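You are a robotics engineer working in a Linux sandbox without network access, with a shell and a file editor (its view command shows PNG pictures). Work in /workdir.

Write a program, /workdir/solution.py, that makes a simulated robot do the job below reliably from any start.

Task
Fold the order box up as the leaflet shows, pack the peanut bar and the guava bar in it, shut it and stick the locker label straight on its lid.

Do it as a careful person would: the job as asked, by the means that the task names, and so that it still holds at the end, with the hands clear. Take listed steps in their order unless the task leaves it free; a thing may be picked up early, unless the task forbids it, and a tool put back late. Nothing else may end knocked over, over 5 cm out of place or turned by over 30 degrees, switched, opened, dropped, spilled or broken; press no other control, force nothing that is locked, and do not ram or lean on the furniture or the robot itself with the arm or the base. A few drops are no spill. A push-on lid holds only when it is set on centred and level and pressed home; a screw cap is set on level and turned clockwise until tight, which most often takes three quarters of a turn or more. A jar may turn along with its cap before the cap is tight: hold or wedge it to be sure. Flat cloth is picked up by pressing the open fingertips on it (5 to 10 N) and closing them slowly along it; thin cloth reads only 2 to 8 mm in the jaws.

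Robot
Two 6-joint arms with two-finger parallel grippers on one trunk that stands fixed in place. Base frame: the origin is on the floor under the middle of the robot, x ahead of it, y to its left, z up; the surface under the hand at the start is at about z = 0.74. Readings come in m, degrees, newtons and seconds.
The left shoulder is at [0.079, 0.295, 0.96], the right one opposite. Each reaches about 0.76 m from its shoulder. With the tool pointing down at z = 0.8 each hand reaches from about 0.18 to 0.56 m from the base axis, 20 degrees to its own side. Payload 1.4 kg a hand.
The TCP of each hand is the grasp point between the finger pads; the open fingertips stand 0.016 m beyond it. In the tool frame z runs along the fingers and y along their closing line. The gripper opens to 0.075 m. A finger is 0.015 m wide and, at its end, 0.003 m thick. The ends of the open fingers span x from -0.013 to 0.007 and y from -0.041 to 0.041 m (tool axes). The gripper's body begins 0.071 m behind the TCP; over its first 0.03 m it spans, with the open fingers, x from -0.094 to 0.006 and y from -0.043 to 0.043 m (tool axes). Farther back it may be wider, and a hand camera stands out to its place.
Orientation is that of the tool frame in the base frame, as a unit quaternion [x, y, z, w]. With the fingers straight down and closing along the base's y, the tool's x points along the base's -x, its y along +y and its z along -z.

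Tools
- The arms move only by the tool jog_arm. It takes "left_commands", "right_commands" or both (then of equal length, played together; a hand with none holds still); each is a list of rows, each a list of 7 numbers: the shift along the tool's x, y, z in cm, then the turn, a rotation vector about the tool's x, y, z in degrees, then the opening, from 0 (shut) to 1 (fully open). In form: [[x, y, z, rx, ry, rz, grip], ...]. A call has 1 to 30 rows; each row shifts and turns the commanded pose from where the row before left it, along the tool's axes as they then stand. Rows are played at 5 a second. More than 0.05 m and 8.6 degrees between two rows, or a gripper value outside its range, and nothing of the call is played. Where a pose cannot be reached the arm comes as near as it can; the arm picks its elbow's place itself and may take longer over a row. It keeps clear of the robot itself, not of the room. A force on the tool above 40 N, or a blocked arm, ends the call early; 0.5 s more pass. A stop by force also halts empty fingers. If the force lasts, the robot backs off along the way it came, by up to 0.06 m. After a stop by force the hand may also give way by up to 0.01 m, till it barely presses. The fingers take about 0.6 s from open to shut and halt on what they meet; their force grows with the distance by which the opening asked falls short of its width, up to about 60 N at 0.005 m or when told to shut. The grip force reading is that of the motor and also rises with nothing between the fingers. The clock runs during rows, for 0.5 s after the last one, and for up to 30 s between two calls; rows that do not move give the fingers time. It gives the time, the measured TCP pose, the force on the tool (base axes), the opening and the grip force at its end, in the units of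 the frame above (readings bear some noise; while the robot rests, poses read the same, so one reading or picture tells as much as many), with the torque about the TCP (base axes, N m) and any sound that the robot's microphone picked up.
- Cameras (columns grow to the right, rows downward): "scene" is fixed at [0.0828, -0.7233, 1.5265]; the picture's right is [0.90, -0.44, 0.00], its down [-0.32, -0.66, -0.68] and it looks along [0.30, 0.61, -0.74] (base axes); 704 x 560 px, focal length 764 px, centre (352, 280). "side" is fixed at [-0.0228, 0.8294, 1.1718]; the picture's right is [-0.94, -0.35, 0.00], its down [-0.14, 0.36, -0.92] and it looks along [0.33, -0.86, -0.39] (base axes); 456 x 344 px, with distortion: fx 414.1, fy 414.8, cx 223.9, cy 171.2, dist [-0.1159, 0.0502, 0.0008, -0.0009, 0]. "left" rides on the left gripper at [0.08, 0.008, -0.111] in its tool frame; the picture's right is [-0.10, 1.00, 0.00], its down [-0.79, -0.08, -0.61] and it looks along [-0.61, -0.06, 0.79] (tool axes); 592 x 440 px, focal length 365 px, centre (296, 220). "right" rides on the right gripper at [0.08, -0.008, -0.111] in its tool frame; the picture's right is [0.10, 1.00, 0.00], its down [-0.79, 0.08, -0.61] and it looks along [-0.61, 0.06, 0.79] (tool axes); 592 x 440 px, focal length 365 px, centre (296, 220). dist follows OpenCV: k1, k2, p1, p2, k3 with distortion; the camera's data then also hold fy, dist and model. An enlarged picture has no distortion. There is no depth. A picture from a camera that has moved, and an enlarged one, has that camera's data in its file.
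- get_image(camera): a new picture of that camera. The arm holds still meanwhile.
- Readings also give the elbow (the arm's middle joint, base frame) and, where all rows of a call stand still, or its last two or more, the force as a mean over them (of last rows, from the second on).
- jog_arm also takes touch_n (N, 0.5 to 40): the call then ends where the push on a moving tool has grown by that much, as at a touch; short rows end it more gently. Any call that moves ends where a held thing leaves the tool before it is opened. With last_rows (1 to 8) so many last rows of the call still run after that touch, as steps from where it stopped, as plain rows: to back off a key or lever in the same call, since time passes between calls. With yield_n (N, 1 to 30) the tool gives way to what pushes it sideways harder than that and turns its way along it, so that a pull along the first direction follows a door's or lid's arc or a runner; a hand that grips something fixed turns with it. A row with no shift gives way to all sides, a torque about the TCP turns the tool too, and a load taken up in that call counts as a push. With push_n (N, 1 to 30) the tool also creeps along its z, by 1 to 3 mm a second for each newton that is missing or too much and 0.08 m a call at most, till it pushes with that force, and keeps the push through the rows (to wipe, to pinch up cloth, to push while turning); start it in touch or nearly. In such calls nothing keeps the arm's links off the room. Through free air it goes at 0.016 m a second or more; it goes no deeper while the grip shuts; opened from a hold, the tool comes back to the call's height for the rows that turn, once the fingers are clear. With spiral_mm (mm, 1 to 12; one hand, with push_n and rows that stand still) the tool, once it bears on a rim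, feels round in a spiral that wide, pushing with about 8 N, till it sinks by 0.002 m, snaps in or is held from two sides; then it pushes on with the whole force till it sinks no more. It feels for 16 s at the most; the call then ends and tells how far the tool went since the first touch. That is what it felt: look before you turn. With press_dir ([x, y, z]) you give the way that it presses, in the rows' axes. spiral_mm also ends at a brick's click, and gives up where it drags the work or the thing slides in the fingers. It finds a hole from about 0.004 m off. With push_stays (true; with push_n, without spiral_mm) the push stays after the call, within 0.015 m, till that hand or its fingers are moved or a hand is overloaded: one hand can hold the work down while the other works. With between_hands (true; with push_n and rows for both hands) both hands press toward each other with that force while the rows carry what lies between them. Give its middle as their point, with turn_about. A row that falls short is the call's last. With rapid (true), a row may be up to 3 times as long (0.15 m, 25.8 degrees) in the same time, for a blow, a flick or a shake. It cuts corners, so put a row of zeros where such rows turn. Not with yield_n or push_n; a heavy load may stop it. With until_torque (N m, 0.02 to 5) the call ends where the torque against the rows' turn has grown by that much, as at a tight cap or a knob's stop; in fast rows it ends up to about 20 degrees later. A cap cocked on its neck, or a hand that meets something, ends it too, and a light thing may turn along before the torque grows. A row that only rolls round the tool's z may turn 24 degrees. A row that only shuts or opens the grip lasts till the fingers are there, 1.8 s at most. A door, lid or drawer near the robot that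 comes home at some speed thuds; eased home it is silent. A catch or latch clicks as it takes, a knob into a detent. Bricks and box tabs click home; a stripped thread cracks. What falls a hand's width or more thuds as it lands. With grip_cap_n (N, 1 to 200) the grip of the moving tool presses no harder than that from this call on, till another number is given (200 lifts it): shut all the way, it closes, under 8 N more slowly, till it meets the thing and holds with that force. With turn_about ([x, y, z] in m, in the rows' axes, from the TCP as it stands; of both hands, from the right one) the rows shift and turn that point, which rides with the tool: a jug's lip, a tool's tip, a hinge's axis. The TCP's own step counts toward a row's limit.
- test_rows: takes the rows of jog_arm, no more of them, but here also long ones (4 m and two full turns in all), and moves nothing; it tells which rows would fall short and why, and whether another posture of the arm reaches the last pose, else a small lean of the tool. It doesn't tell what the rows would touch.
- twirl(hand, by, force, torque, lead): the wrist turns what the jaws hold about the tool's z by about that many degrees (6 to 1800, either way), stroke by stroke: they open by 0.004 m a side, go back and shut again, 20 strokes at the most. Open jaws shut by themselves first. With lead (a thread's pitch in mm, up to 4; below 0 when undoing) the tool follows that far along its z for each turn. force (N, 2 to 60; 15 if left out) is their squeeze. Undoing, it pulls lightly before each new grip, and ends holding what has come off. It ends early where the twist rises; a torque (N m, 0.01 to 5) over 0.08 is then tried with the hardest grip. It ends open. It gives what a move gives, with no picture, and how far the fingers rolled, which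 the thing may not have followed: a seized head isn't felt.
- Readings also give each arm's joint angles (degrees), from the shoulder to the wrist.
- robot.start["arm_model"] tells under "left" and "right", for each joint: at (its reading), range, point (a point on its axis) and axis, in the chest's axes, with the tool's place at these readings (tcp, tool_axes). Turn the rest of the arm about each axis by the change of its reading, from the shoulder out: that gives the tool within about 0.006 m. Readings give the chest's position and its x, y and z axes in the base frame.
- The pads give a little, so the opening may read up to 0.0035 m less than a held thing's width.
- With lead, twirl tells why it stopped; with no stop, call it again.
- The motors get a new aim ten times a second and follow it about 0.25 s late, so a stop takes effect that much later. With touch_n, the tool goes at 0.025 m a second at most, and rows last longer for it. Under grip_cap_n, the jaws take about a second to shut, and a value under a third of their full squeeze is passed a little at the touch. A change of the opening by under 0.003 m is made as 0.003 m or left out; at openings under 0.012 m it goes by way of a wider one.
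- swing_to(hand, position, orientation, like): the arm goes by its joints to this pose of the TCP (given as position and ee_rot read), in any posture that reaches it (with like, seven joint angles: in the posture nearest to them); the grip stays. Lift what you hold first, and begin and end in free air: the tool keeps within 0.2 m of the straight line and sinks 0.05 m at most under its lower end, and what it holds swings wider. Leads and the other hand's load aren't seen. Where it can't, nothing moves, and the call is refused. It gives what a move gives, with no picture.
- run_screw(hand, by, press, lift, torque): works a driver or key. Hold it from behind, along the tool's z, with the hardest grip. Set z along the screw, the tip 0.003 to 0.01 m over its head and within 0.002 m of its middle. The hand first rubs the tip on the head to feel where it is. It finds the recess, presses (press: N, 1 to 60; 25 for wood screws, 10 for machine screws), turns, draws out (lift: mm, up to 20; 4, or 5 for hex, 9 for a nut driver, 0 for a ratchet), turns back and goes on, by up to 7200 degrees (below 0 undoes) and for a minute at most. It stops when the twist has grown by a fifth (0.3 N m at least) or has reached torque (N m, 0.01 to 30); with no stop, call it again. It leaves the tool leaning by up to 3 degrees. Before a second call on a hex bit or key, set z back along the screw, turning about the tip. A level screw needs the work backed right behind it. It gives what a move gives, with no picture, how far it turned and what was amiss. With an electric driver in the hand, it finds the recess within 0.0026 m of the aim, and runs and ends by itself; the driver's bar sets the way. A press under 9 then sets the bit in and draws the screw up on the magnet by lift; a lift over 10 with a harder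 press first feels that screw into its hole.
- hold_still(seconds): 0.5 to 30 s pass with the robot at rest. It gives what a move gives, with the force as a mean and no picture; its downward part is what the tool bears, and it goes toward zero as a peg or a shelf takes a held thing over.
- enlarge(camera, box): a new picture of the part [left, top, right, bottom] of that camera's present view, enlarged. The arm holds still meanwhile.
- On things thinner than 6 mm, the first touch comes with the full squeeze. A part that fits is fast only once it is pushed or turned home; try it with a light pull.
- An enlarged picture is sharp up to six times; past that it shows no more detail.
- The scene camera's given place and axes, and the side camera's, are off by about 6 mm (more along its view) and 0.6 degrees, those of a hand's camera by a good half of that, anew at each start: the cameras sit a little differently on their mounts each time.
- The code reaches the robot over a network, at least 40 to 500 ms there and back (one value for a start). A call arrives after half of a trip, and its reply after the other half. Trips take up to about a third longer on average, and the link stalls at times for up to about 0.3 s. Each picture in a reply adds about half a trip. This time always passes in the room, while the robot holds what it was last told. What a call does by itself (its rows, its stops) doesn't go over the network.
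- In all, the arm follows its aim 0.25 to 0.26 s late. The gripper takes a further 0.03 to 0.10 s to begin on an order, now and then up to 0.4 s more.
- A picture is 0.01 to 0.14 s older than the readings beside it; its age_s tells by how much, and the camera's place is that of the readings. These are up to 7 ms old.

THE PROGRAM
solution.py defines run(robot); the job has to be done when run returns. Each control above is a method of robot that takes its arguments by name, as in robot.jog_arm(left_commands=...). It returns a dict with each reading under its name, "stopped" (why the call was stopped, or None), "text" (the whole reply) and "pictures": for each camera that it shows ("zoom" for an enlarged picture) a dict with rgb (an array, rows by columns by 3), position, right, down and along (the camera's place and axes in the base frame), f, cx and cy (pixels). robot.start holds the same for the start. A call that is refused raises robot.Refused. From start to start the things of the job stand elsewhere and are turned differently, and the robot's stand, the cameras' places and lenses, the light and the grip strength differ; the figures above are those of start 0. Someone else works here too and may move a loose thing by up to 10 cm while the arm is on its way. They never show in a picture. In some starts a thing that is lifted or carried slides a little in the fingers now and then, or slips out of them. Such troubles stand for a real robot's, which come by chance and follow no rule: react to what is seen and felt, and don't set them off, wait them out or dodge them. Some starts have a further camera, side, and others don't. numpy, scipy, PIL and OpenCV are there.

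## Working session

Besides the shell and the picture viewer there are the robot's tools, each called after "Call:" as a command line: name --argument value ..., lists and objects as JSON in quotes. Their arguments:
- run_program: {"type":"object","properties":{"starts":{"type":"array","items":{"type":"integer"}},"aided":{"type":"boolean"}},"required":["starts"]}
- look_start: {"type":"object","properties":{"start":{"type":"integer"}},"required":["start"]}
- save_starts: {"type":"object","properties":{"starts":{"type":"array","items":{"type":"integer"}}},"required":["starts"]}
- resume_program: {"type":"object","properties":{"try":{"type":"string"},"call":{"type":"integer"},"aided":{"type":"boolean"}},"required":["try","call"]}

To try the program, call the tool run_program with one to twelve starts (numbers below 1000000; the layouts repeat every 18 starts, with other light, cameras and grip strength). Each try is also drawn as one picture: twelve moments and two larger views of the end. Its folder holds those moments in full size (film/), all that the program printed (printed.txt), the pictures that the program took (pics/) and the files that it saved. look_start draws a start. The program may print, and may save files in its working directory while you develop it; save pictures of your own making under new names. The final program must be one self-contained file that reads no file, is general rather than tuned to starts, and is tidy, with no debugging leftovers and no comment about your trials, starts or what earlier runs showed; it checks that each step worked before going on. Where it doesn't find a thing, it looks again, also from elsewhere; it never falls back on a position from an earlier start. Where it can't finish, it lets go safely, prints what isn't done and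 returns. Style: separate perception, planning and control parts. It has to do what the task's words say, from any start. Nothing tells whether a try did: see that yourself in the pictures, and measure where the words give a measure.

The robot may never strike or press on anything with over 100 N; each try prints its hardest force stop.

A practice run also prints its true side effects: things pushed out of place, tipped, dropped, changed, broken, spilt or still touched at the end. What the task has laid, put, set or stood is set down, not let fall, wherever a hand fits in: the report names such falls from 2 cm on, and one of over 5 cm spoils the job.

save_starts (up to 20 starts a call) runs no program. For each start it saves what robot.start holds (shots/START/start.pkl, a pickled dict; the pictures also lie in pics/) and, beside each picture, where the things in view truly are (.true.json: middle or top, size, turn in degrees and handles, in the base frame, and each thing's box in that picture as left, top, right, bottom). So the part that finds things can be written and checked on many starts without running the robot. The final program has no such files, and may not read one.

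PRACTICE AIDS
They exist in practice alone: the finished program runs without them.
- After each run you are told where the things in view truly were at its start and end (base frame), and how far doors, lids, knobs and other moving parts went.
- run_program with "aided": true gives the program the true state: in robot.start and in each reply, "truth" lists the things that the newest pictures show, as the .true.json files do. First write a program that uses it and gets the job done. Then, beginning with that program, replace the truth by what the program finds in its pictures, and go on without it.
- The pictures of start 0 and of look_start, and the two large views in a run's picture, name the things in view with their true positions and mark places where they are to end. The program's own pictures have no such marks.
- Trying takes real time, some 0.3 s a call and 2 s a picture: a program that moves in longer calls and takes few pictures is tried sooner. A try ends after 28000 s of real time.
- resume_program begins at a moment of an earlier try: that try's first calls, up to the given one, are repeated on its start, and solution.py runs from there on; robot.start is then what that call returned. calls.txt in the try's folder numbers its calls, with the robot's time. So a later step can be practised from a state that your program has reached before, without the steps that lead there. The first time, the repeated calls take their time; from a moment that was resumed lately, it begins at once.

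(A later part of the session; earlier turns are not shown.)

```bash
cd /workdir && ls && wc -l src/*.py dev/*.py && cat tr.sh bd.sh build.sh
```

```text
__pycache__
bd.sh
build.sh
bx.sh
bx_old.sh
dev
dry.py
dryall.sh
ed.py
exp
lib.py
mont.py
off.py
out.sh
pics
plot.py
rep.sh
runs
shots
sm.py
solution.py
src
src_old
src_old1
src_old2
src_old3
src_old4
src_old5
src_old6
src_old7
src_old8
start0
tmp
tr.sh
v.py
   213 src/a_geom.py
    88 src/b_model.py
    72 src/c0_world.py
   247 src/c2_vision.py
   150 src/c3_things.py
    72 src/c4_armmodel.py
   276 src/d_plan.py
    16 src/f0_poses.py
   375 src/f1_moves.py
   225 src/f2_moves.py
   126 src/f3_places.py
   204 src/g0_body.py
   157 src/g1_hands.py
   200 src/g2_eyes.py
   434 src/h_job.py
    30 dev/a_util.py
   235 dev/b_harness.py
    32 dev/c_replay.py
    10 dev/d_tests.py
  3162 total
./bd.sh "TRIES=3; TRACE={4:'lbe back',5:'lfe front',12:'lo lt li',13:'ro rt ri',16:'tuck lid',17:'lw lid',18:'rw lid',19:'lid tuck'}; $1"
#!/bin/bash
# dev build: bd.sh "OVERRIDE=True; RESUME=[('085_4',3,5),...]" [extra.py]   (run, from stage, stop stage)
cd /workdir; echo "$1" > tmp/cfg.py; ./build.sh src/*.py dev/*.py tmp/cfg.py $2
python3 - <<P
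exec(open('tmp/cfg.py').read())
for r in globals().get('RESUME',[]):
    d='runs/'+r[0].replace('_','_start'); print(d[5:],r[1],[l.split()[0] for l in open(d+'/log.txt') if f'== {r[1]} ' in l])
P
#!/bin/bash
# usage: build.sh file1 file2 ...  -> solution.py
cd /workdir; for f in "$@"; do cat $f; echo; echo; done > solution.py; python3 -m py_compile solution.py
```

```bash
cd /workdir && cat src/h_job.py
```

```text
# ==============================================================================================
# THE JOB
# ==============================================================================================

ON_BACK_WALL = partial(press_holds, spots=[(100, v, 1.5) for v in (-75, -40, 40, 75)])
ON_BOTTOM = partial(press_holds, spots=[(25, v, 1.5, 90) for v in (-100, -50, 50, 100)])
ON_SIDE_PANELS = partial(press_holds, spots=[(10, v, 1.5, 0) for v in (-200, -185, 185, 200)], force=22.0)
ON_SIDES = partial(press_holds, spots=[(10, -190, 1.5, 0), (10, 190, 1.5, 0), *((0, v, 1.5, 90) for v in (-100, -60, 60, 100))])
ON_RIM = partial(press_holds, spots=[(-21, v, 59.6, 0) for v in (-89, 89)], force=14.0, aside=0.035, above=0.018)

FRONT = ["front", "left front ear", "right front ear"]
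BITTEN = FRONT + ["bottom"]
WALLS = {"front": (front_wall_folds, FRONT), "back": (back_wall_folds, ["tuck", "lid", "back"])}
EARS = ["left back ear", "left front ear", "right back ear", "right front ear"]
LABEL_BALLS = chain_of_balls((-25, 0, 15, 18), (25, 0, 15, 18), 3)
ACROSS = dict(zip(BARS, (-32, 32)))  # mm from the tray's middle to where each bar is laid
TRAY = dict.fromkeys(["front", "back", *side_panels("left"), *side_panels("right")], 90.0)
SHUT = {"lid": 91.0, "tuck": 90.0}
TUCKED = 63  # the angle of the lid from which on its tuck flap stays inside the front wall
TRIES = 4
WORTH_MOVING = 1.3  # the saving in a move's cost for which the box is set elsewhere first


def expect(condition, otherwise):
    if not condition:
        raise Failure(otherwise)


class Job:
    def __init__(self, robot):
        self.world = World()
        self.hands = Hands(Body(robot), self.world)
        self.eyes, self.planner = Eyes(self.hands), self.hands.planner
        self.surveyed = self.labelled = False
        self.label_taken = None  # by which hand, and the pose of its strip there

    def stages(self):
        """What is to be done, how it is done, and how to tell that it is. With each setback, a fold may lack a little more."""
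        def bent(name, least, most=180, leeway=1):
            return lambda: least - leeway * len(self.planner.setbacks) <= self.world.angles[name] <= most

        return [("finding the things", self.find_things, lambda: self.surveyed),
                ("breaking the creases", self.break_creases, bent("front", 18)),
                ("front wall", partial(self.raise_wall, "front"), bent("front", 85, 100)),
                ("back wall", partial(self.raise_wall, "back"), bent("back", 85, 100)),
                *((ear, partial(self.fold_ear, ear), bent(ear, least, leeway=3)) for least in (70, 82) for ear in EARS),
                *((side + " side wall", partial(self.roll_side, side), partial(self.is_latched, side)) for side in SIDES),
                *(("packing the " + bar, partial(self.pack, bar), partial(self.is_packed, bar)) for bar in BARS),
                ("tuck flap", self.fold_tuck, bent("tuck", 60, leeway=4)),
                *((side + " wing", partial(self.fold_wing, side), bent(side + " wing", 86)) for side in SIDES),
                ("shutting the lid", self.shut_lid, bent("lid", 79)),
                ("laying the label", self.lay_label, self.is_label_laid),
                ("pressing the label on", self.press_label, lambda: self.labelled)]

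    def is_latched(self, side):
        return side + " inner" in self.world.fast

    def is_packed(self, name):
        return name not in self.world.bars

    def is_label_laid(self):
        return self.label_taken and not self.hands.carrying and self.eyes.label_on(lid_middle(self.world)) is not None

    def attempt(self, what, act, is_done):
        """Works at a stage until it is done; after a try that fails, the hands are freed and the box is seen afresh."""
        self.planner.setbacks = []
        for tries_left in reversed(range(TRIES)):
            try:
                if tries_left < TRIES - 1:
                    self.planner.setbacks.append(self.hands.last_way)
                    self.hands.free()
                    if self.surveyed:
                        self.eyes.look(reach=15)
                if not is_done():
                    act()
                return expect(is_done(), "it didn't hold")
            except Failure:
                if not tries_left:
                    raise

    def prepare(self, ways, touched, holds=None):
        """Chooses among the ways to make a move on the box and those to hold it meanwhile, takes the hold
        and brings the other hand to its start. Gives the move for the box as it is seen from there."""
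        world, hands = self.world, self.hands

        def approached(move):
            hands.approach(move)
            self.eyes.look([*self.eyes.fixed, move.side])
            return apart(world.box, planned) < 0.01 and replace(move, steps=moved(move.steps, world.box @ inv(planned)))

        for _ in range(TRIES):
            planned = world.box
            if holds:
                move, hold = self.planner.best_with_hold(ways(world), touched, hands.with_present(holds(world)))
            else:
                move, hold = self.planner.best(ways(world), touched), None
            if not hands.has_hold(hold):
                hands.let_go()
                hold = hold and approached(hold)
                if hold:
                    hands.take_hold(hold)
                if (holds and not hold) or "bottom" in world.worked:
                    continue
            move = approached(move)
            if move:
                return move
            hands.let_go()
        raise Failure("the box doesn't stay where it is")

    def make(self, ways, touched, holds=None):
        move = self.prepare(ways, touched, holds)
        self.hands.lead(move.side, move.steps)
        self.stand_back()

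    def stand_back(self, reach=8):
        """Takes both hands away, so that all cameras see the box, and looks at it."""
        self.hands.let_go()
        self.hands.park(*sorted(SIDES, key=lambda side: side != self.hands.last_way[0]))
        self.eyes.look(reach=reach)

    def take_box_to(self, goal):
        """Takes the box to the goal, unless it is about there or no hand can get at it."""
        (distance, angle), ways = gap(self.world.box, goal), partial(box_returns, goal=goal)
        if (distance > 0.01 or angle > 4) and self.planner.least_cost(ways(self.world), FRONT) < 4:
            self.make(ways, FRONT)

    def set_box_for(self, ways, touched):
        """Takes the box to where a move is made with more ease, if there is such a place."""
        cost = partial(cost_at, self.planner, moves=ways(self.world), touched=touched)
        present = cost(self.world.box)
        if present > WORTH_MOVING:
            goal = min(box_places(self.world), key=cost)
            if cost(goal) < present - WORTH_MOVING:
                self.take_box_to(goal)

    def work(self, ways, touched, holds=None):
        self.set_box_for(ways, touched)
        self.make(ways, touched, holds)

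    def find_things(self):
        self.hands.park(*SIDES)
        self.eyes.find_blank()
        self.eyes.survey()
        self.eyes.measure_arms()
        self.eyes.survey()
        self.surveyed = True

    def first_place_cost(self, box):
        world = copy(self.world)
        world.box, world.bars = box, {}
        planner, ways = Planner(world, self.hands.arms), first_folds(world, work_place(world))
        planner.setbacks = self.planner.setbacks
        with suppress(Failure):
            if planner.least_cost(ways, BITTEN) < TOO_CRAMPED:
                return planner.best_with_hold(ways, BITTEN, ON_BACK_WALL(world))[0].cost + first_place_costs(world, [box])[0]
        return np.inf

    def place_blank(self):
        """Moves the bars out of the way and slides the flat blank to where its first fold can be made."""
        world = self.world
        places = ((self.first_place_cost(box), box) for box in first_places(world))
        places = list(islice((entry for entry in places if entry[0] < np.inf), 12))
        expect(places, "there is no room for the first fold")
        least, goal = min(places, key=lambda entry: entry[0])
        for strokes in range(14):
            course = blank_course(world, goal)
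            is_placed = self.first_place_cost(world.box) < least + 1.5 + 0.3 * strokes
            points = needed_room(world, [world.box] if is_placed else course)
            in_the_way = [name for name in BARS if bar_room(world.bars[name], points) < 0.008]
            awkward = [name for name in BARS if strokes < 3 and not self.can_pack(name, world.bars[name])]
            if not (self.shift_bar(in_the_way + awkward, points) or self.shift_bar(in_the_way, points, anywhere=True)):
                if is_placed:
                    return
                self.slide_blank(course[:4])
            self.eyes.look(reach=20)
        raise Failure("the flat box doesn't slide into place")

    def slide_blank(self, course):
        world, hands = self.world, self.hands
        left = self.planner.best(slides(world, course, "left"), ())
        right = self.planner.best_beside(slides(world, course, "right"), (), left)
        for move in (left, right):
            hands.travel(move.side, move.steps[0].tip, 0.0)
        if self.eyes.look(list(self.eyes.fixed)) < 0.008:
            hands.body.follow(left=left.steps, right=right.steps)
            world.box = course[-1]

    def break_creases(self):
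        world, hands = self.world, self.hands
        self.place_blank()
        goal = work_place(world)
        move = self.prepare(partial(first_folds, goal=goal), BITTEN, ON_BACK_WALL)
        bite, fold, carry = sections(move)
        hands.lead(move.side, bite)
        self.eyes.look()
        expect(world.angles["bottom"] > 2, "the finger slipped off the front edge")
        hands.lead(move.side, fold)
        hands.let_go()
        hands.make_way(move)
        self.eyes.look()
        expect(world.angles["bottom"] > 20, "the front wall isn't in the fingers")
        hands.lead(move.side, carry)
        self.stand_back(15)

    def raise_wall(self, name):
        """Bends a wall so far over that it springs back to upright."""
        world, hands, (ways, touched) = self.world, self.hands, WALLS[name]
        ways = partial(ways, goal=EARS_LANDED)
        self.set_box_for(ways, touched)
        move = self.prepare(ways, touched, ON_BOTTOM if name == "front" else ON_SIDE_PANELS)
        (bending, release), planned, force = sections(move), world.box, 8.0

        def press(force, lead=0.0):
            return wall_press(world, name, moved(bending, world.box @ inv(planned))[-1], force, lead)

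        hands.lead(move.side, bending)
        lack = UPRIGHT / KEPT - EARS_LANDED
        while force < 27 and lack > 2 and apart(world.box, planned) < 0.01:
            hands.lead(move.side, [press(force, min(3.0, 0.6 * lack))])
            self.eyes.look()
            before, lack = lack, UPRIGHT / KEPT - world.angles[name]
            force += np.clip((lack - 2) / 2.2, 0.0, 2.8) + 1.2 * (before - lack < 1)
        hands.lead(move.side, [replace(press(force / 2), dwell=SETTING)] + moved(release, world.box @ inv(planned)))
        self.stand_back()

    def fold_ear(self, name):
        self.work(partial(ear_folds, name=name, goal=158 if "back" in name else 150), [name], ON_SIDES)

    def straighten_walls(self, holds):
        for name, (ways, touched) in WALLS.items():
            for goal in (92, 96):
                if self.world.angles[name] < UPRIGHT - 2.5:
                    self.make(partial(ways, goal=goal), touched, holds)

    def roll_side(self, side):
        world, body, other, panels = self.world, self.hands.body, OTHER[side], side_panels(side)
        if self.is_latched(other):
            holds = partial(side_holds, side=other)
        else:
            holds = partial(press_holds, spots=[(u, SIGN[other] * 93, 1.5, 90) for u in (0, 12, 25)])
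        if world.angles[panels[0]] < 8:
            self.work(partial(side_lifts, side=side), panels[:3], holds)
            expect(world.angles[panels[0]] >= 8, "the finger slipped off the side panel's edge")
        if world.angles[panels[0]] < 80:
            self.set_box_for(partial(side_rolls, side=side), panels)
            if not self.is_latched(other):
                self.straighten_walls(holds)
            self.make(partial(side_rolls, side=side), panels, holds)
            expect(world.angles[panels[0]] >= 80, "the side wall sprang back")
        elif "click" not in body.heard:
            self.work(partial(side_strokes, side=side), panels)
        self.make(partial(top_presses, side=side), panels)
        expect("click" in body.heard, "the tabs didn't click into their slots")
        world.angles.update(dict.fromkeys(panels, 90.0))
        world.fast, body.heard = world.fast | set(panels), ""

    def reach_for(self, name, place, ways, touched):
        """Brings a hand to the start of the best way to take a thing. Gives that move for the
        thing as it is seen from there, and the thing's pose."""
        for _ in range(TRIES):
            planned, move = place, self.planner.best(ways(place), touched)
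            self.hands.approach(move)
            place = self.eyes.locate(name, planned, [move.side])
            if apart(place, planned, 0.04) < 0.012:
                taking, rest = sections(move)
                return replace(move, steps=moved(taking, place @ inv(planned)) + rest), place
        raise Failure("the %s doesn't stay where it is" % name)

    def carry_bar(self, name, ways, into_box=False):
        """Takes a bar to where the best of the ways leads, and tells the pose that it should then have."""
        world, hands = self.world, self.hands
        move, world.bars[name] = self.reach_for(name, world.bars[name], ways, [name])
        (taking, laying), side, arm = sections(move), move.side, hands.arms[move.side]
        hands.lead(side, taking)
        expect(arm.grip > 0.5 and arm.opening < BAR[1] + 0.006, "the %s isn't in the fingers" % name)
        world.carried, planned, held = name, world.box, inv(taking[-2].tip) @ world.bars[name]
        load = np.column_stack([apply(held, BAR_BALLS[:, :3]), BAR_BALLS[:, 3]])
        try:
            hands.travel(side, laying[0].tip, load=load)
            if into_box:
                self.eyes.look()
                laying = moved(laying, world.box @ inv(planned))
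        except Failure:
            hands.travel(side, taking[-1].tip, load=load)
            hands.lead(side, [Step(taking[-2].tip, pace=0.004)])
            raise
        finally:
            world.carried = None
        expect(arm.grip > 0.5, "the %s slipped out of the fingers" % name)
        hands.lead(side, laying)
        return next(step.tip for step in laying if step.squeeze) @ held

    def shift_bar(self, names, points, anywhere=False):
        """Lays one of these bars clear of the points, where it can be packed from or else anywhere. Tells whether one could be."""
        for name in names:
            rests = (rest for rest in bar_rests(self.world, name, points) if anywhere or self.can_pack(name, rest[1], 3.5))
            ways = partial(bar_shifts, goals=list(islice(rests, 8)))
            if self.planner.least_cost(ways(self.world.bars[name]), [name]) < TOO_CRAMPED:
                laid = self.carry_bar(name, ways)
                self.hands.park(*SIDES)
                self.world.bars[name] = self.eyes.locate(name, laid)
                return True
        return False

    def can_pack(self, name, bar, limit=5.0):
        """Whether a hand can take a bar from this pose into the tray at its work place, when its turn comes."""
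        world = copy(self.world)
        world.angles, world.bars = TRAY, {later: world.bars[later] for later in BARS[BARS.index(name) + 1:]}
        world.box = work_place(world)
        return Planner(world, self.hands.arms).least_cost(bar_packs(world, bar, ACROSS[name]), ()) < limit

    def pack(self, name):
        world = self.world
        self.take_box_to(work_place(world))
        world.bars.update({bar: self.eyes.locate(bar, place) for bar, place in world.bars.items()})
        footprint = around(world.corners(), 0.04) * [1, 1, 0] + TABLE * Z
        for _ in range(2):
            if not self.can_pack(name, world.bars[name]) and not self.shift_bar([name], footprint):
                self.shift_bar(reversed(world.bars), footprint, anywhere=True)
        self.carry_bar(name, partial(bar_packs, world, across=ACROSS[name]), into_box=True)
        expect(self.eyes.is_in_box(name), "the %s isn't seen in the box" % name)
        del world.bars[name]

    def fold_tuck(self):
        self.work(partial(tuck_folds, goal=120), ["tuck"], ON_RIM if self.world.angles["lid"] > 8 else None)

    def fold_wing(self, side):
        self.work(partial(wing_folds, side=side, goal=161), [side + " wing"], partial(front_holds, side=OTHER[side]))

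    def label_cost(self, yaw):
        """How hard it would be to get the label onto the shut box if that were turned so."""
        world = copy(self.world)
        world.box, world.angles = slid(work_place(world), (0, 0, yaw)), {**world.angles, **SHUT}
        return Planner(world, self.hands.arms).least_cost(label_takes(world, world.label), ["feeder", "lid"]) + (yaw / 40) ** 2

    def shut_lid(self):
        world, hands = self.world, self.hands
        if world.angles["lid"] > TUCKED:
            return self.make(lid_presses, ["tuck", "lid"])
        self.take_box_to(slid(work_place(world), (0, 0, min((0, 15, 30, 45, -15, -30), key=self.label_cost))))
        move = self.prepare(lid_shuts, ["tuck", "lid"], ON_RIM if world.angles["lid"] > 20 else None)
        (wedging, tucking, pressing), planned = sections(move), world.box

        def lead(steps):
            hands.lead(move.side, moved(steps, world.box @ inv(planned)))

        lead(wedging)
        if hands.holding:
            lead([replace(wedging[-1], push=-Z, tracked=False)])
            hands.let_go()
            hands.make_way(move)
        self.eyes.look(reach=15)
        expect(world.angles["tuck"] > 119 - 10 * len(self.planner.setbacks), "the tuck flap isn't bent far enough")
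        for steps in (tucking, tucking[-1:], tucking[-1:]):
            if world.angles["lid"] < TUCKED + 3:
                lead(steps)
                self.eyes.look(reach=15)
        expect(world.angles["lid"] > TUCKED, "the lid doesn't come down")
        lead(pressing)
        self.stand_back(12)

    def take_label(self):
        move, self.world.label = self.reach_for("label", self.world.label, partial(label_takes, self.world), ["feeder", "lid"])
        self.hands.lead(move.side, sections(move)[0])
        self.label_taken = move.side, inv(label_grip(*move.note)) @ HANGING_STRIP

    def bring_label(self, side, held):
        """Takes the label, whose strip is expected to have this pose in the hand, over the lid. Gives the move that lays it."""
        world, hands = self.world, self.hands
        hands.carrying = side
        for _ in range(3):
            laying = label_laying(world, side, held)
            hands.make_way(laying)
            hands.travel(side, laying.steps[0].tip, 0.0, LABEL_BALLS)
            tip = hands.arms[side].tip
            seen = self.eyes.held_strip(tip @ held, laying)
            if seen is None and self.eyes.label_on(world.label) is not None:
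                self.label_taken = hands.carrying = None
            expect(seen is not None, "the label isn't seen in the fingers")
            held, turn = inv(tip) @ seen, gap(seen, tip @ held)[1]
            if turn < 7:
                break
        self.eyes.look()
        hands.make_way(laying)
        return label_laying(world, side, held)

    def lay_label(self):
        world, hands = self.world, self.hands
        world.angles, world.fast = {**world.angles, **SHUT}, set(NAMES)
        if not self.label_taken:
            self.take_label()
        laying = self.bring_label(*self.label_taken)
        hold = self.planner.best_beside(label_holds(world, OTHER[laying.side]), ["lid"], laying, 0.08)
        down, out = sections(laying)
        hands.lead(laying.side, down)
        hands.carrying = None
        hands.travel(hold.side, hold.steps[0].tip, 0.0)
        hands.take_hold(hold)
        hands.lead(laying.side, out)
        hands.make_way(hold)
        hands.let_go()
        hands.park(hold.side, laying.side)
        self.eyes.look()

    def press_label(self):
        self.make(label_presses, ["lid"])
        lid = lid_middle(self.world)
        label = self.eyes.label_on(lid)
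        self.hands.park(*SIDES)
        expect(label is not None and apart(label, lid) < 0.015, "the label isn't seen straight on the lid")
        self.labelled = True

    def give_up(self):
        """Sets down what is carried and takes the hands off the work."""
        if self.hands.carrying:
            with suppress(Failure):
                self.hands.travel(self.hands.carrying, sections(label_laying(self.world, *self.label_taken))[0][-1].tip)
        self.hands.carrying = None
        self.hands.free()


def run(robot):
    job = Job(robot)
    stages = job.stages()
    try:
        while stages:
            job.attempt(*stages[0])
            stages.pop(0)
    except (Failure, robot.Refused) as failure:
        print("Stopped at '%s': %s. Not done: %s." % (stages[0][0], failure, ", ".join(stage[0] for stage in stages)))
        try:
            job.give_up()
        except (Failure, robot.Refused) as failure:
            print("The hands aren't clear: %s." % failure)
```

```bash
cd /workdir && cat src/g0_body.py src/g1_hands.py
```

```text
# ==============================================================================================
# CONTROL: the soft arms, aimed so that the fingertips go where they should
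# ==============================================================================================

BREAKAWAY = 0.15  # degrees of travel over which a joint's friction turns round


def trailing(side, q, slip):
    """The degrees by which each joint trails its command when it has last moved that way."""
    load = AS_BUILT[side].gravity_torque(q)
    band = [0.43, 0.27, 0.32, 0.85, 0.82, 0.68] + np.abs(load) * [0, 0.14, 0.14, 0.27, 0.49, 0]
    return band * slip + [-0.09, 0.07, -0.28, 0.22, -0.03, -0.01] + load * [0, -0.03, -0.01, -0.09, -0.34, 0]


def read_pose(reply, side):
    """Where the motors say that the fingertips are."""
    return pose(Rotation.from_quat(reply[side + "_ee_rot"]).as_matrix(), reply[side + "_position"]) @ TCP_TO_TIP


class Arm:
    def __init__(self, side, reply):
        self.side, self.built = side, AS_BUILT[side]
        self.model = ArmModel(side, inv(read_pose(reply, side)) @ camera_pose(reply["pictures"][side]))
        self.slip = np.zeros(6)  # the way in which each joint has last moved
        self.vigour = 1.0  # the share of a planned push that it gives
        self.narrowest = 0.0  # the opening that counts as shut, on a soft thing
        self.read(reply)
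        self.aimed_opening = min(self.opening, WIDEST)
        self.restart()

    def read(self, reply):
        q = joints_from_reading(self.side, reply[self.side + "_joint angles"])
        J = self.built.jacobian(q, TCP_TO_TIP[2, 3])
        finer = np.array(reply[self.side + "_position"]) - (self.built.forward(q) @ TIP_TO_TCP)[:3, 3]
        self.q = q + np.degrees(J.T @ np.linalg.solve(J @ J.T + 0.002 * np.eye(3), finer))
        self.opening, self.grip = reply[self.side + "_opening"], reply[self.side + "_finger_force"]
        self.reading = read_pose(reply, self.side)

    def restart(self):
        self.command, self.slip, self.trim, self.push = self.reading, np.zeros(6), np.zeros(6), np.zeros(3)
        self.aim, self.aimed_q = self.tip, self.q.copy()

    @property
    def chain(self):
        return self.model.chain

    @property
    def true_joints(self):
        return self.q + self.model.error(self.q, self.slip)

    @property
    def tip(self):
        return self.chain.forward(self.true_joints)

    def command_for(self, tip, push):
        """The pose to ask for so that, past friction and give, the tips get there with that force."""
        q = self.chain.inverse(tip)
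        q = q - self.model.error(q, np.zeros(6))
        self.slip = np.clip(self.slip + (q - self.aimed_q) / BREAKAWAY, -1, 1)
        self.aim, self.aimed_q, self.push = tip, q, push
        lead = trailing(self.side, q, self.slip) - self.model.play * self.slip + self.trim
        return self.built.forward(np.clip(q + lead + self.vigour * push @ self.built.give(q), JOINT_LOW - 3, JOINT_HIGH + 3))

    def make_up(self, share, most=4.0):
        """Trims the command by a share of what the joints lack, up to so many newtons' worth."""
        miss = share * (self.aimed_q - self.q - self.model.play * self.slip)
        slip = np.clip(self.slip + miss / BREAKAWAY, -1, 1)
        trim, self.slip = self.trim + miss - (slip - self.slip) * BREAKAWAY, slip
        force = np.linalg.lstsq(self.built.give(self.q).T, trim, rcond=None)[0]
        self.trim = trim / max(1.0, np.linalg.norm(force) / most)

    def exerted(self):
        """The force of the fingertips, judged by how far the joints trail their commands."""
        lag = self.built.inverse(self.command) - self.q - trailing(self.side, self.q, self.slip)
        return np.linalg.lstsq(self.built.give(self.q).T, lag, rcond=None)[0]


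class Body:
    """Both arms and the cameras."""

    def __init__(self, robot):
        self.robot = robot
        self.arms = {side: Arm(side, robot.start) for side in SIDES}
        self.heard = ""

    def call(self, name, **arguments):
        reply = getattr(self.robot, name)(**arguments)
        if "left_position" in reply:
            for arm in self.arms.values():
                arm.read(reply)
            self.heard += reply["text"]
        return reply

    def follow(self, **steps):
        """Leads one hand, or both together, through their steps."""
        now = {side: Step(self.arms[side].aim, self.arms[side].aimed_opening, self.arms[side].push) for side in steps}
        course = []
        for goals in zip(*steps.values()):
            goals = dict(zip(steps, goals))
            count = 1
            for side, goal in goals.items():
                distance, angle = gap(now[side].tip, goal.tip)
                change = np.linalg.norm((goal.push - now[side].push) * [1, 1, 0.25])
                count = max(count, *np.ceil([distance / goal.pace, angle / 7, change / 1.5,
                                             abs(goal.opening - now[side].opening) / 0.025]).astype(int))
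            course += [{side: Step(blend(now[side].tip, goal.tip, s), (1 - s) * now[side].opening + s * goal.opening,
                                   (1 - s) * now[side].push + s * goal.push) for side, goal in goals.items()}
                       for s in np.arange(1, count + 1) / count]
            now = goals
        if any(np.isnan(self.arms[side].chain.inverse(np.array([goals[side].tip for goals in course]))).any() for side in steps):
            raise Failure("out of the arm's reach")
        while course:
            course = course[self._play(course):]

    def _rows(self, goals):
        """The rows that take each hand on to its goal."""
        ends = {side: (self.arms[side].command, self.arms[side].command_for(goal.tip, goal.push))
                for side, goal in goals.items()}
        count = max(int(max(distance / 0.048, angle / 8.3)) + 1 for distance, angle in (gap(*e) for e in ends.values()))
        rows = [{} for _ in range(count)]
        for side, (start, end) in ends.items():
            arm = self.arms[side]
            arm.aimed_opening = float(np.clip(goals[side].opening, arm.narrowest, WIDEST))
            for i, row in enumerate(rows):
                command = blend(start, end, (i + 1) / count)
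                change, arm.command = TCP_TO_TIP @ inv(arm.command) @ command @ TIP_TO_TCP, command
                row[side] = [*(100 * change[:3, 3]).tolist(), *np.degrees(log_rot(change[:3, :3])).tolist(),
                             arm.aimed_opening / WIDEST]
        return rows

    def _play(self, course):
        """Plays as much of the course as one call takes and tells how many of its goals that was."""
        rows, reached = [], []
        while len(rows) < 26 and len(set(reached)) < len(course):
            more = self._rows(course[len(set(reached))])
            rows, reached = rows + more, reached + [len(set(reached)) + 1] * len(more)
        reply = self.call("jog_arm", **{side + "_commands": [row[side] for row in rows] for side in course[0]})
        if not reply["stopped"] and "out of reach" not in reply["text"]:
            return reached[-1]
        for side in course[0]:
            if not self.regain(side) and "%s hand" % OTHER[side] not in reply["text"]:
                self.arms[side].restart()
        stop = re.search(r"row (\d+) \((left|right) hand\).*?(left the tool|force on the tool)", reply["stopped"] or "")
        if not stop or (stop[3] == "force on the tool" and not self._ease(stop[2], course)):
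            raise Failure("a move " + reply["stopped"]) if reply["stopped"] else FellShort("a move fell short")
        return reached[min(int(stop[1]), len(rows)) - 1]

    def _ease(self, side, course):
        """Lets a hand press less hard if it only holds the work down; tells whether it does."""
        self.arms[side].vigour *= 0.75
        return len(course[0]) == 2 and self.arms[side].vigour > 0.5 and gap(course[0][side].tip, course[-1][side].tip)[0] < 1e-4

    def regain(self, side):
        """Makes the commanded pose known again, as is needed after a move that was cut short; tells whether that worked."""
        arm = self.arms[side]
        tcp, here = arm.reading @ TIP_TO_TCP, arm.reading
        try:
            self.call("swing_to", hand=side, position=tcp[:3, 3].tolist(), like=joints_to_reading(side, arm.q),
                      orientation=Rotation.from_matrix(tcp[:3, :3]).as_quat().tolist())
        except self.robot.Refused:
            return False
        arm.restart()
        arm.command = here
        return True

    def check_arrival(self, side):
        """In free air, a hand that rests far from its aim has another commanded pose than is thought."""
        arm = self.arms[side]
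        goal = Step(arm.aim, arm.aimed_opening)
        if gap(arm.tip, arm.aim)[0] > 0.006 and self.regain(side):
            self.follow(**{side: [goal] * 2})

    def squeeze(self, side, force, opening, rows=4):
        """Takes the fingers to this opening, with no more than this force from now on. What they hold is let go first."""
        arm, row = self.arms[side], [0.0] * 6 + [opening / WIDEST]
        if opening > arm.aimed_opening:
            self.call("jog_arm", **{side + "_commands": [row] * rows})
            rows = 1
        arm.aimed_opening, arm.narrowest = opening, 0.0
        self.call("jog_arm", grip_cap_n=force, **{side + "_commands": [row] * rows})

    def close_gently(self, side, width):
        """Takes a soft thing of this width. A cap on the grip may act late, so the fingers are asked for no less than it takes."""
        arm = self.arms[side]
        for less in (0.0015, 0.0025, 0.0035, 0.0045):
            self.squeeze(side, GENTLE_GRIP, width + 0.005, 2)
            self.squeeze(side, GENTLE_GRIP, width - less)
            if arm.grip > GENTLE_GRIP / 2:
                break
        arm.narrowest = arm.aimed_opening

    def settle(self, side, tolerance=0.002, tries=2):
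        """In free air, trims the command until the tips are at their aim."""
        arm = self.arms[side]
        for _ in range(tries):
            if np.linalg.norm((arm.tip - arm.aim)[:3, 3] * [1, 1, 0.4]) < tolerance:
                break
            goal = Step(arm.aim, arm.aimed_opening)
            arm.make_up(0.6)
            try:
                self.follow(**{side: [goal] * 2})
            except Failure:
                return self.follow(**{side: [goal] * 2})
        arm.trim = np.zeros(6)
MIDDLE = np.array([0.38, 0.04, TABLE])  # of the work place


def lookout(side, bearing, distance=0.28):
    """A tip pose beside the work place from which the hand's camera looks over it."""
    way = np.array([cos(bearing), SIGN[side] * sin(bearing), 0.0])
    return pose(hand(SIGN[side] * bearing + 180, 30 * way), MIDDLE + distance * way + 0.19 * Z)


def sections(move):
    """The steps of a move, parted after each one at which the outcome is checked."""
    ends = [0] + [i + 1 for i, step in enumerate(move.steps[:-1]) if step.check] + [None]
    return [move.steps[a:b] for a, b in zip(ends, ends[1:])]


class Hands:
    """Planned moves of the two hands."""

    def __init__(self, body, world):
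        self.body, self.world, self.arms = body, world, body.arms
        self.planner = Planner(world, body.arms)
        self.holding, self.last_way = None, (None, None)
        self.carrying = None  # the hand whose fingers have to stay shut
        self.rests = {side: self._rests(side) for side in SIDES}

    def _rests(self, side):
        """The lookouts at which an arm may wait, each at the cost of what it hides from the scene camera."""
        eye, chain, moves = self.body.robot.start["pictures"]["scene"]["position"], self.arms[side].chain, []
        spots = MIDDLE + np.array(list(product((-0.07, 0.07), (-0.15, 0, 0.15), (0, 0.12))))
        sight = spots[:, None] + unit(eye - spots)[:, None] * np.arange(0, 0.8, 0.02)[:, None]
        for bearing, distance in product(range(70, 125, 10), (0.28, 0.34, 0.5, 0.62)):
            tip = lookout(side, bearing, distance)
            room = ball_gaps((sight, 0.0), arm_balls(chain, np.nan_to_num(chain.inverse(tip)), WIDEST))
            moves.append(Move(side, [Step(tip, WIDEST)], 5 * np.mean(room < 0) + ((bearing - 95) / 50) ** 2 + distance + 2 * (distance > 0.4)))
        return moves

    def travel(self, side, goal, opening=None, load=None):
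        """Takes a hand through free air to the goal; where the robot cuts the way short, another one is taken from there."""
        for _ in range(2):
            with suppress(FellShort):
                return self._travel(side, goal, opening, load)
        self._travel(side, goal, opening, load)

    def _travel(self, side, goal, opening, load):
        arm = self.arms[side]
        opening = arm.aimed_opening if opening is None else opening * (side != self.carrying)
        joints, _ = self.planner.way(side, goal, max(opening, arm.opening), load)
        tips = arm.chain.forward(joints)
        progress = np.r_[0, np.cumsum([max(d / 0.03, a / 6.5) for d, a in map(gap, tips[:-1], tips[1:])])]
        count = int(progress[-1]) + 2
        marks = np.r_[np.arange(1, count - 1), count - 1.3, count - 1] / (count - 1) * progress[-1]
        joints = np.array([np.interp(marks, progress, column) for column in joints.T]).T
        openings = np.interp(marks, [0, progress[-1] * 0.8 + 1e-9], [arm.aimed_opening, opening])
        arm.trim, arm.vigour = np.zeros(6), 1.0
        self.body.follow(**{side: [Step(tip, o, pace=0.04) for tip, o in zip(arm.chain.forward(joints), openings)]})
        self.body.check_arrival(side)

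    def is_at(self, move):
        return gap(self.arms[move.side].aim, move.steps[0].tip)[0] < 0.01

    def rest(self, move):
        if not self.is_at(move):
            self.travel(move.side, move.steps[0].tip, WIDEST)

    def park(self, *sides):
        for side in sides:
            self.rest(self.planner.best(self.rests[side], ()))

    def make_way(self, move):
        """Takes the other hand to a rest that is out of the way of this move."""
        self.rest(self.planner.best_beside(self.rests[OTHER[move.side]], (), move, 0.05))

    def approach(self, move):
        """Brings a hand to the start of its move; the other one makes way unless it holds the box."""
        self.last_way = move.side, move.note
        if not self.holding:
            self.make_way(move)
        self.travel(move.side, move.steps[0].tip, move.steps[0].opening)

    def with_present(self, holds):
        """The holds, and the one that is already taken if it is like one of them."""
        is_alike = self.holding and any((hold.side, hold.note) == (self.holding.side, self.holding.note) for hold in holds)
        return holds + [replace(self.holding, cost=-0.3)] if is_alike else holds

    def has_hold(self, hold):
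        return bool(self.holding and hold) and self.holding.side == hold.side and self.holding.steps is hold.steps

    def take_hold(self, hold):
        self.lead(hold.side, hold.steps)
        self.holding = hold

    def let_go(self):
        if self.holding:
            (first, *_, last), side, self.holding = self.holding.steps, self.holding.side, None
            opening = [Step(last.tip, first.opening, squeeze=FULL_GRIP)] * (first.opening != last.opening)
            self.lead(side, [Step(last.tip, last.opening), *opening, first])

    def is_resting(self, side):
        return any(map(self.is_at, self.rests[side]))

    def withdraw(self, side):
        """Takes a hand off whatever it bears on or pinches."""
        arm, other = self.arms[side], self.arms[OTHER[side]]
        if self.holding and self.holding.side == side:
            self.let_go()
        elif not self.is_resting(side):
            tip, opening = arm.tip, min(arm.opening + 0.015, WIDEST) * (side != self.carrying)
            steps = [Step(tip, arm.aimed_opening), Step(tip, opening, squeeze=FULL_GRIP)]
            moves = [Move(side, steps + [Step(shifted(drawn_back(tip, s * back), s * up * Z), opening) for s in (0.5, 1.0)], -back)
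                     for back, up in ((0.06, 0.0), (0.05, 0.02), (0.025, 0.04), (0.0, 0.05), (0.02, 0.0), (0.0, 0.02))]
            move = self.planner.best_beside(moves, None, Move(other.side, [Step(other.tip, other.opening)]))
            if self.is_resting(other.side):
                self.make_way(move)
            self.lead(side, move.steps)

    def free(self):
        """Takes both hands off the work, the holding one last, and to their rests."""
        for side in sorted(SIDES, key=lambda side: bool(self.holding) and self.holding.side == side):
            with suppress(Failure):
                self.withdraw(side)
        self.park(*SIDES)

    def lead(self, side, steps):
        arm, stretch = self.arms[side], []
        for step, following in zip(steps, steps[1:] + [None]):
            self.world.bend(step.angles)
            if step.box is not None:
                self.world.box = step.box
            if step.squeeze:
                self._grip(side, step)
                continue
            stretch.append(step)
            if step.exact or step.dwell or step.tracked or not following or following.squeeze:
                arm.trim = arm.trim * stretch[0].tracked
                for part in [stretch] + [[step, step]] * bool(step.tracked and step.dwell):
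                    self.body.follow(**{side: part}, **self._bracing(side, part))
                    if step.tracked:
                        arm.make_up(0.7)
                stretch = []
            if step.exact:
                self.body.settle(side)
            if step.dwell:
                self.body.call("hold_still", seconds=step.dwell)

    def _grip(self, side, step):
        if step.squeeze == GENTLE_GRIP:
            self.body.close_gently(side, step.opening)
        else:
            self.body.squeeze(side, step.squeeze, step.opening)

    def _bracing(self, side, steps):
        """Steps for the holding hand, which takes up a part of the other's sideways push."""
        if not self.holding or self.holding.side == side:
            return {}
        held = self.holding.steps[-1]
        pushes = [step.push * [0.5, 0.5, 0] for step in steps]
        return {OTHER[side]: [replace(held, push=held.push - p / max(1, np.linalg.norm(p) / 6)) for p in pushes]}
```

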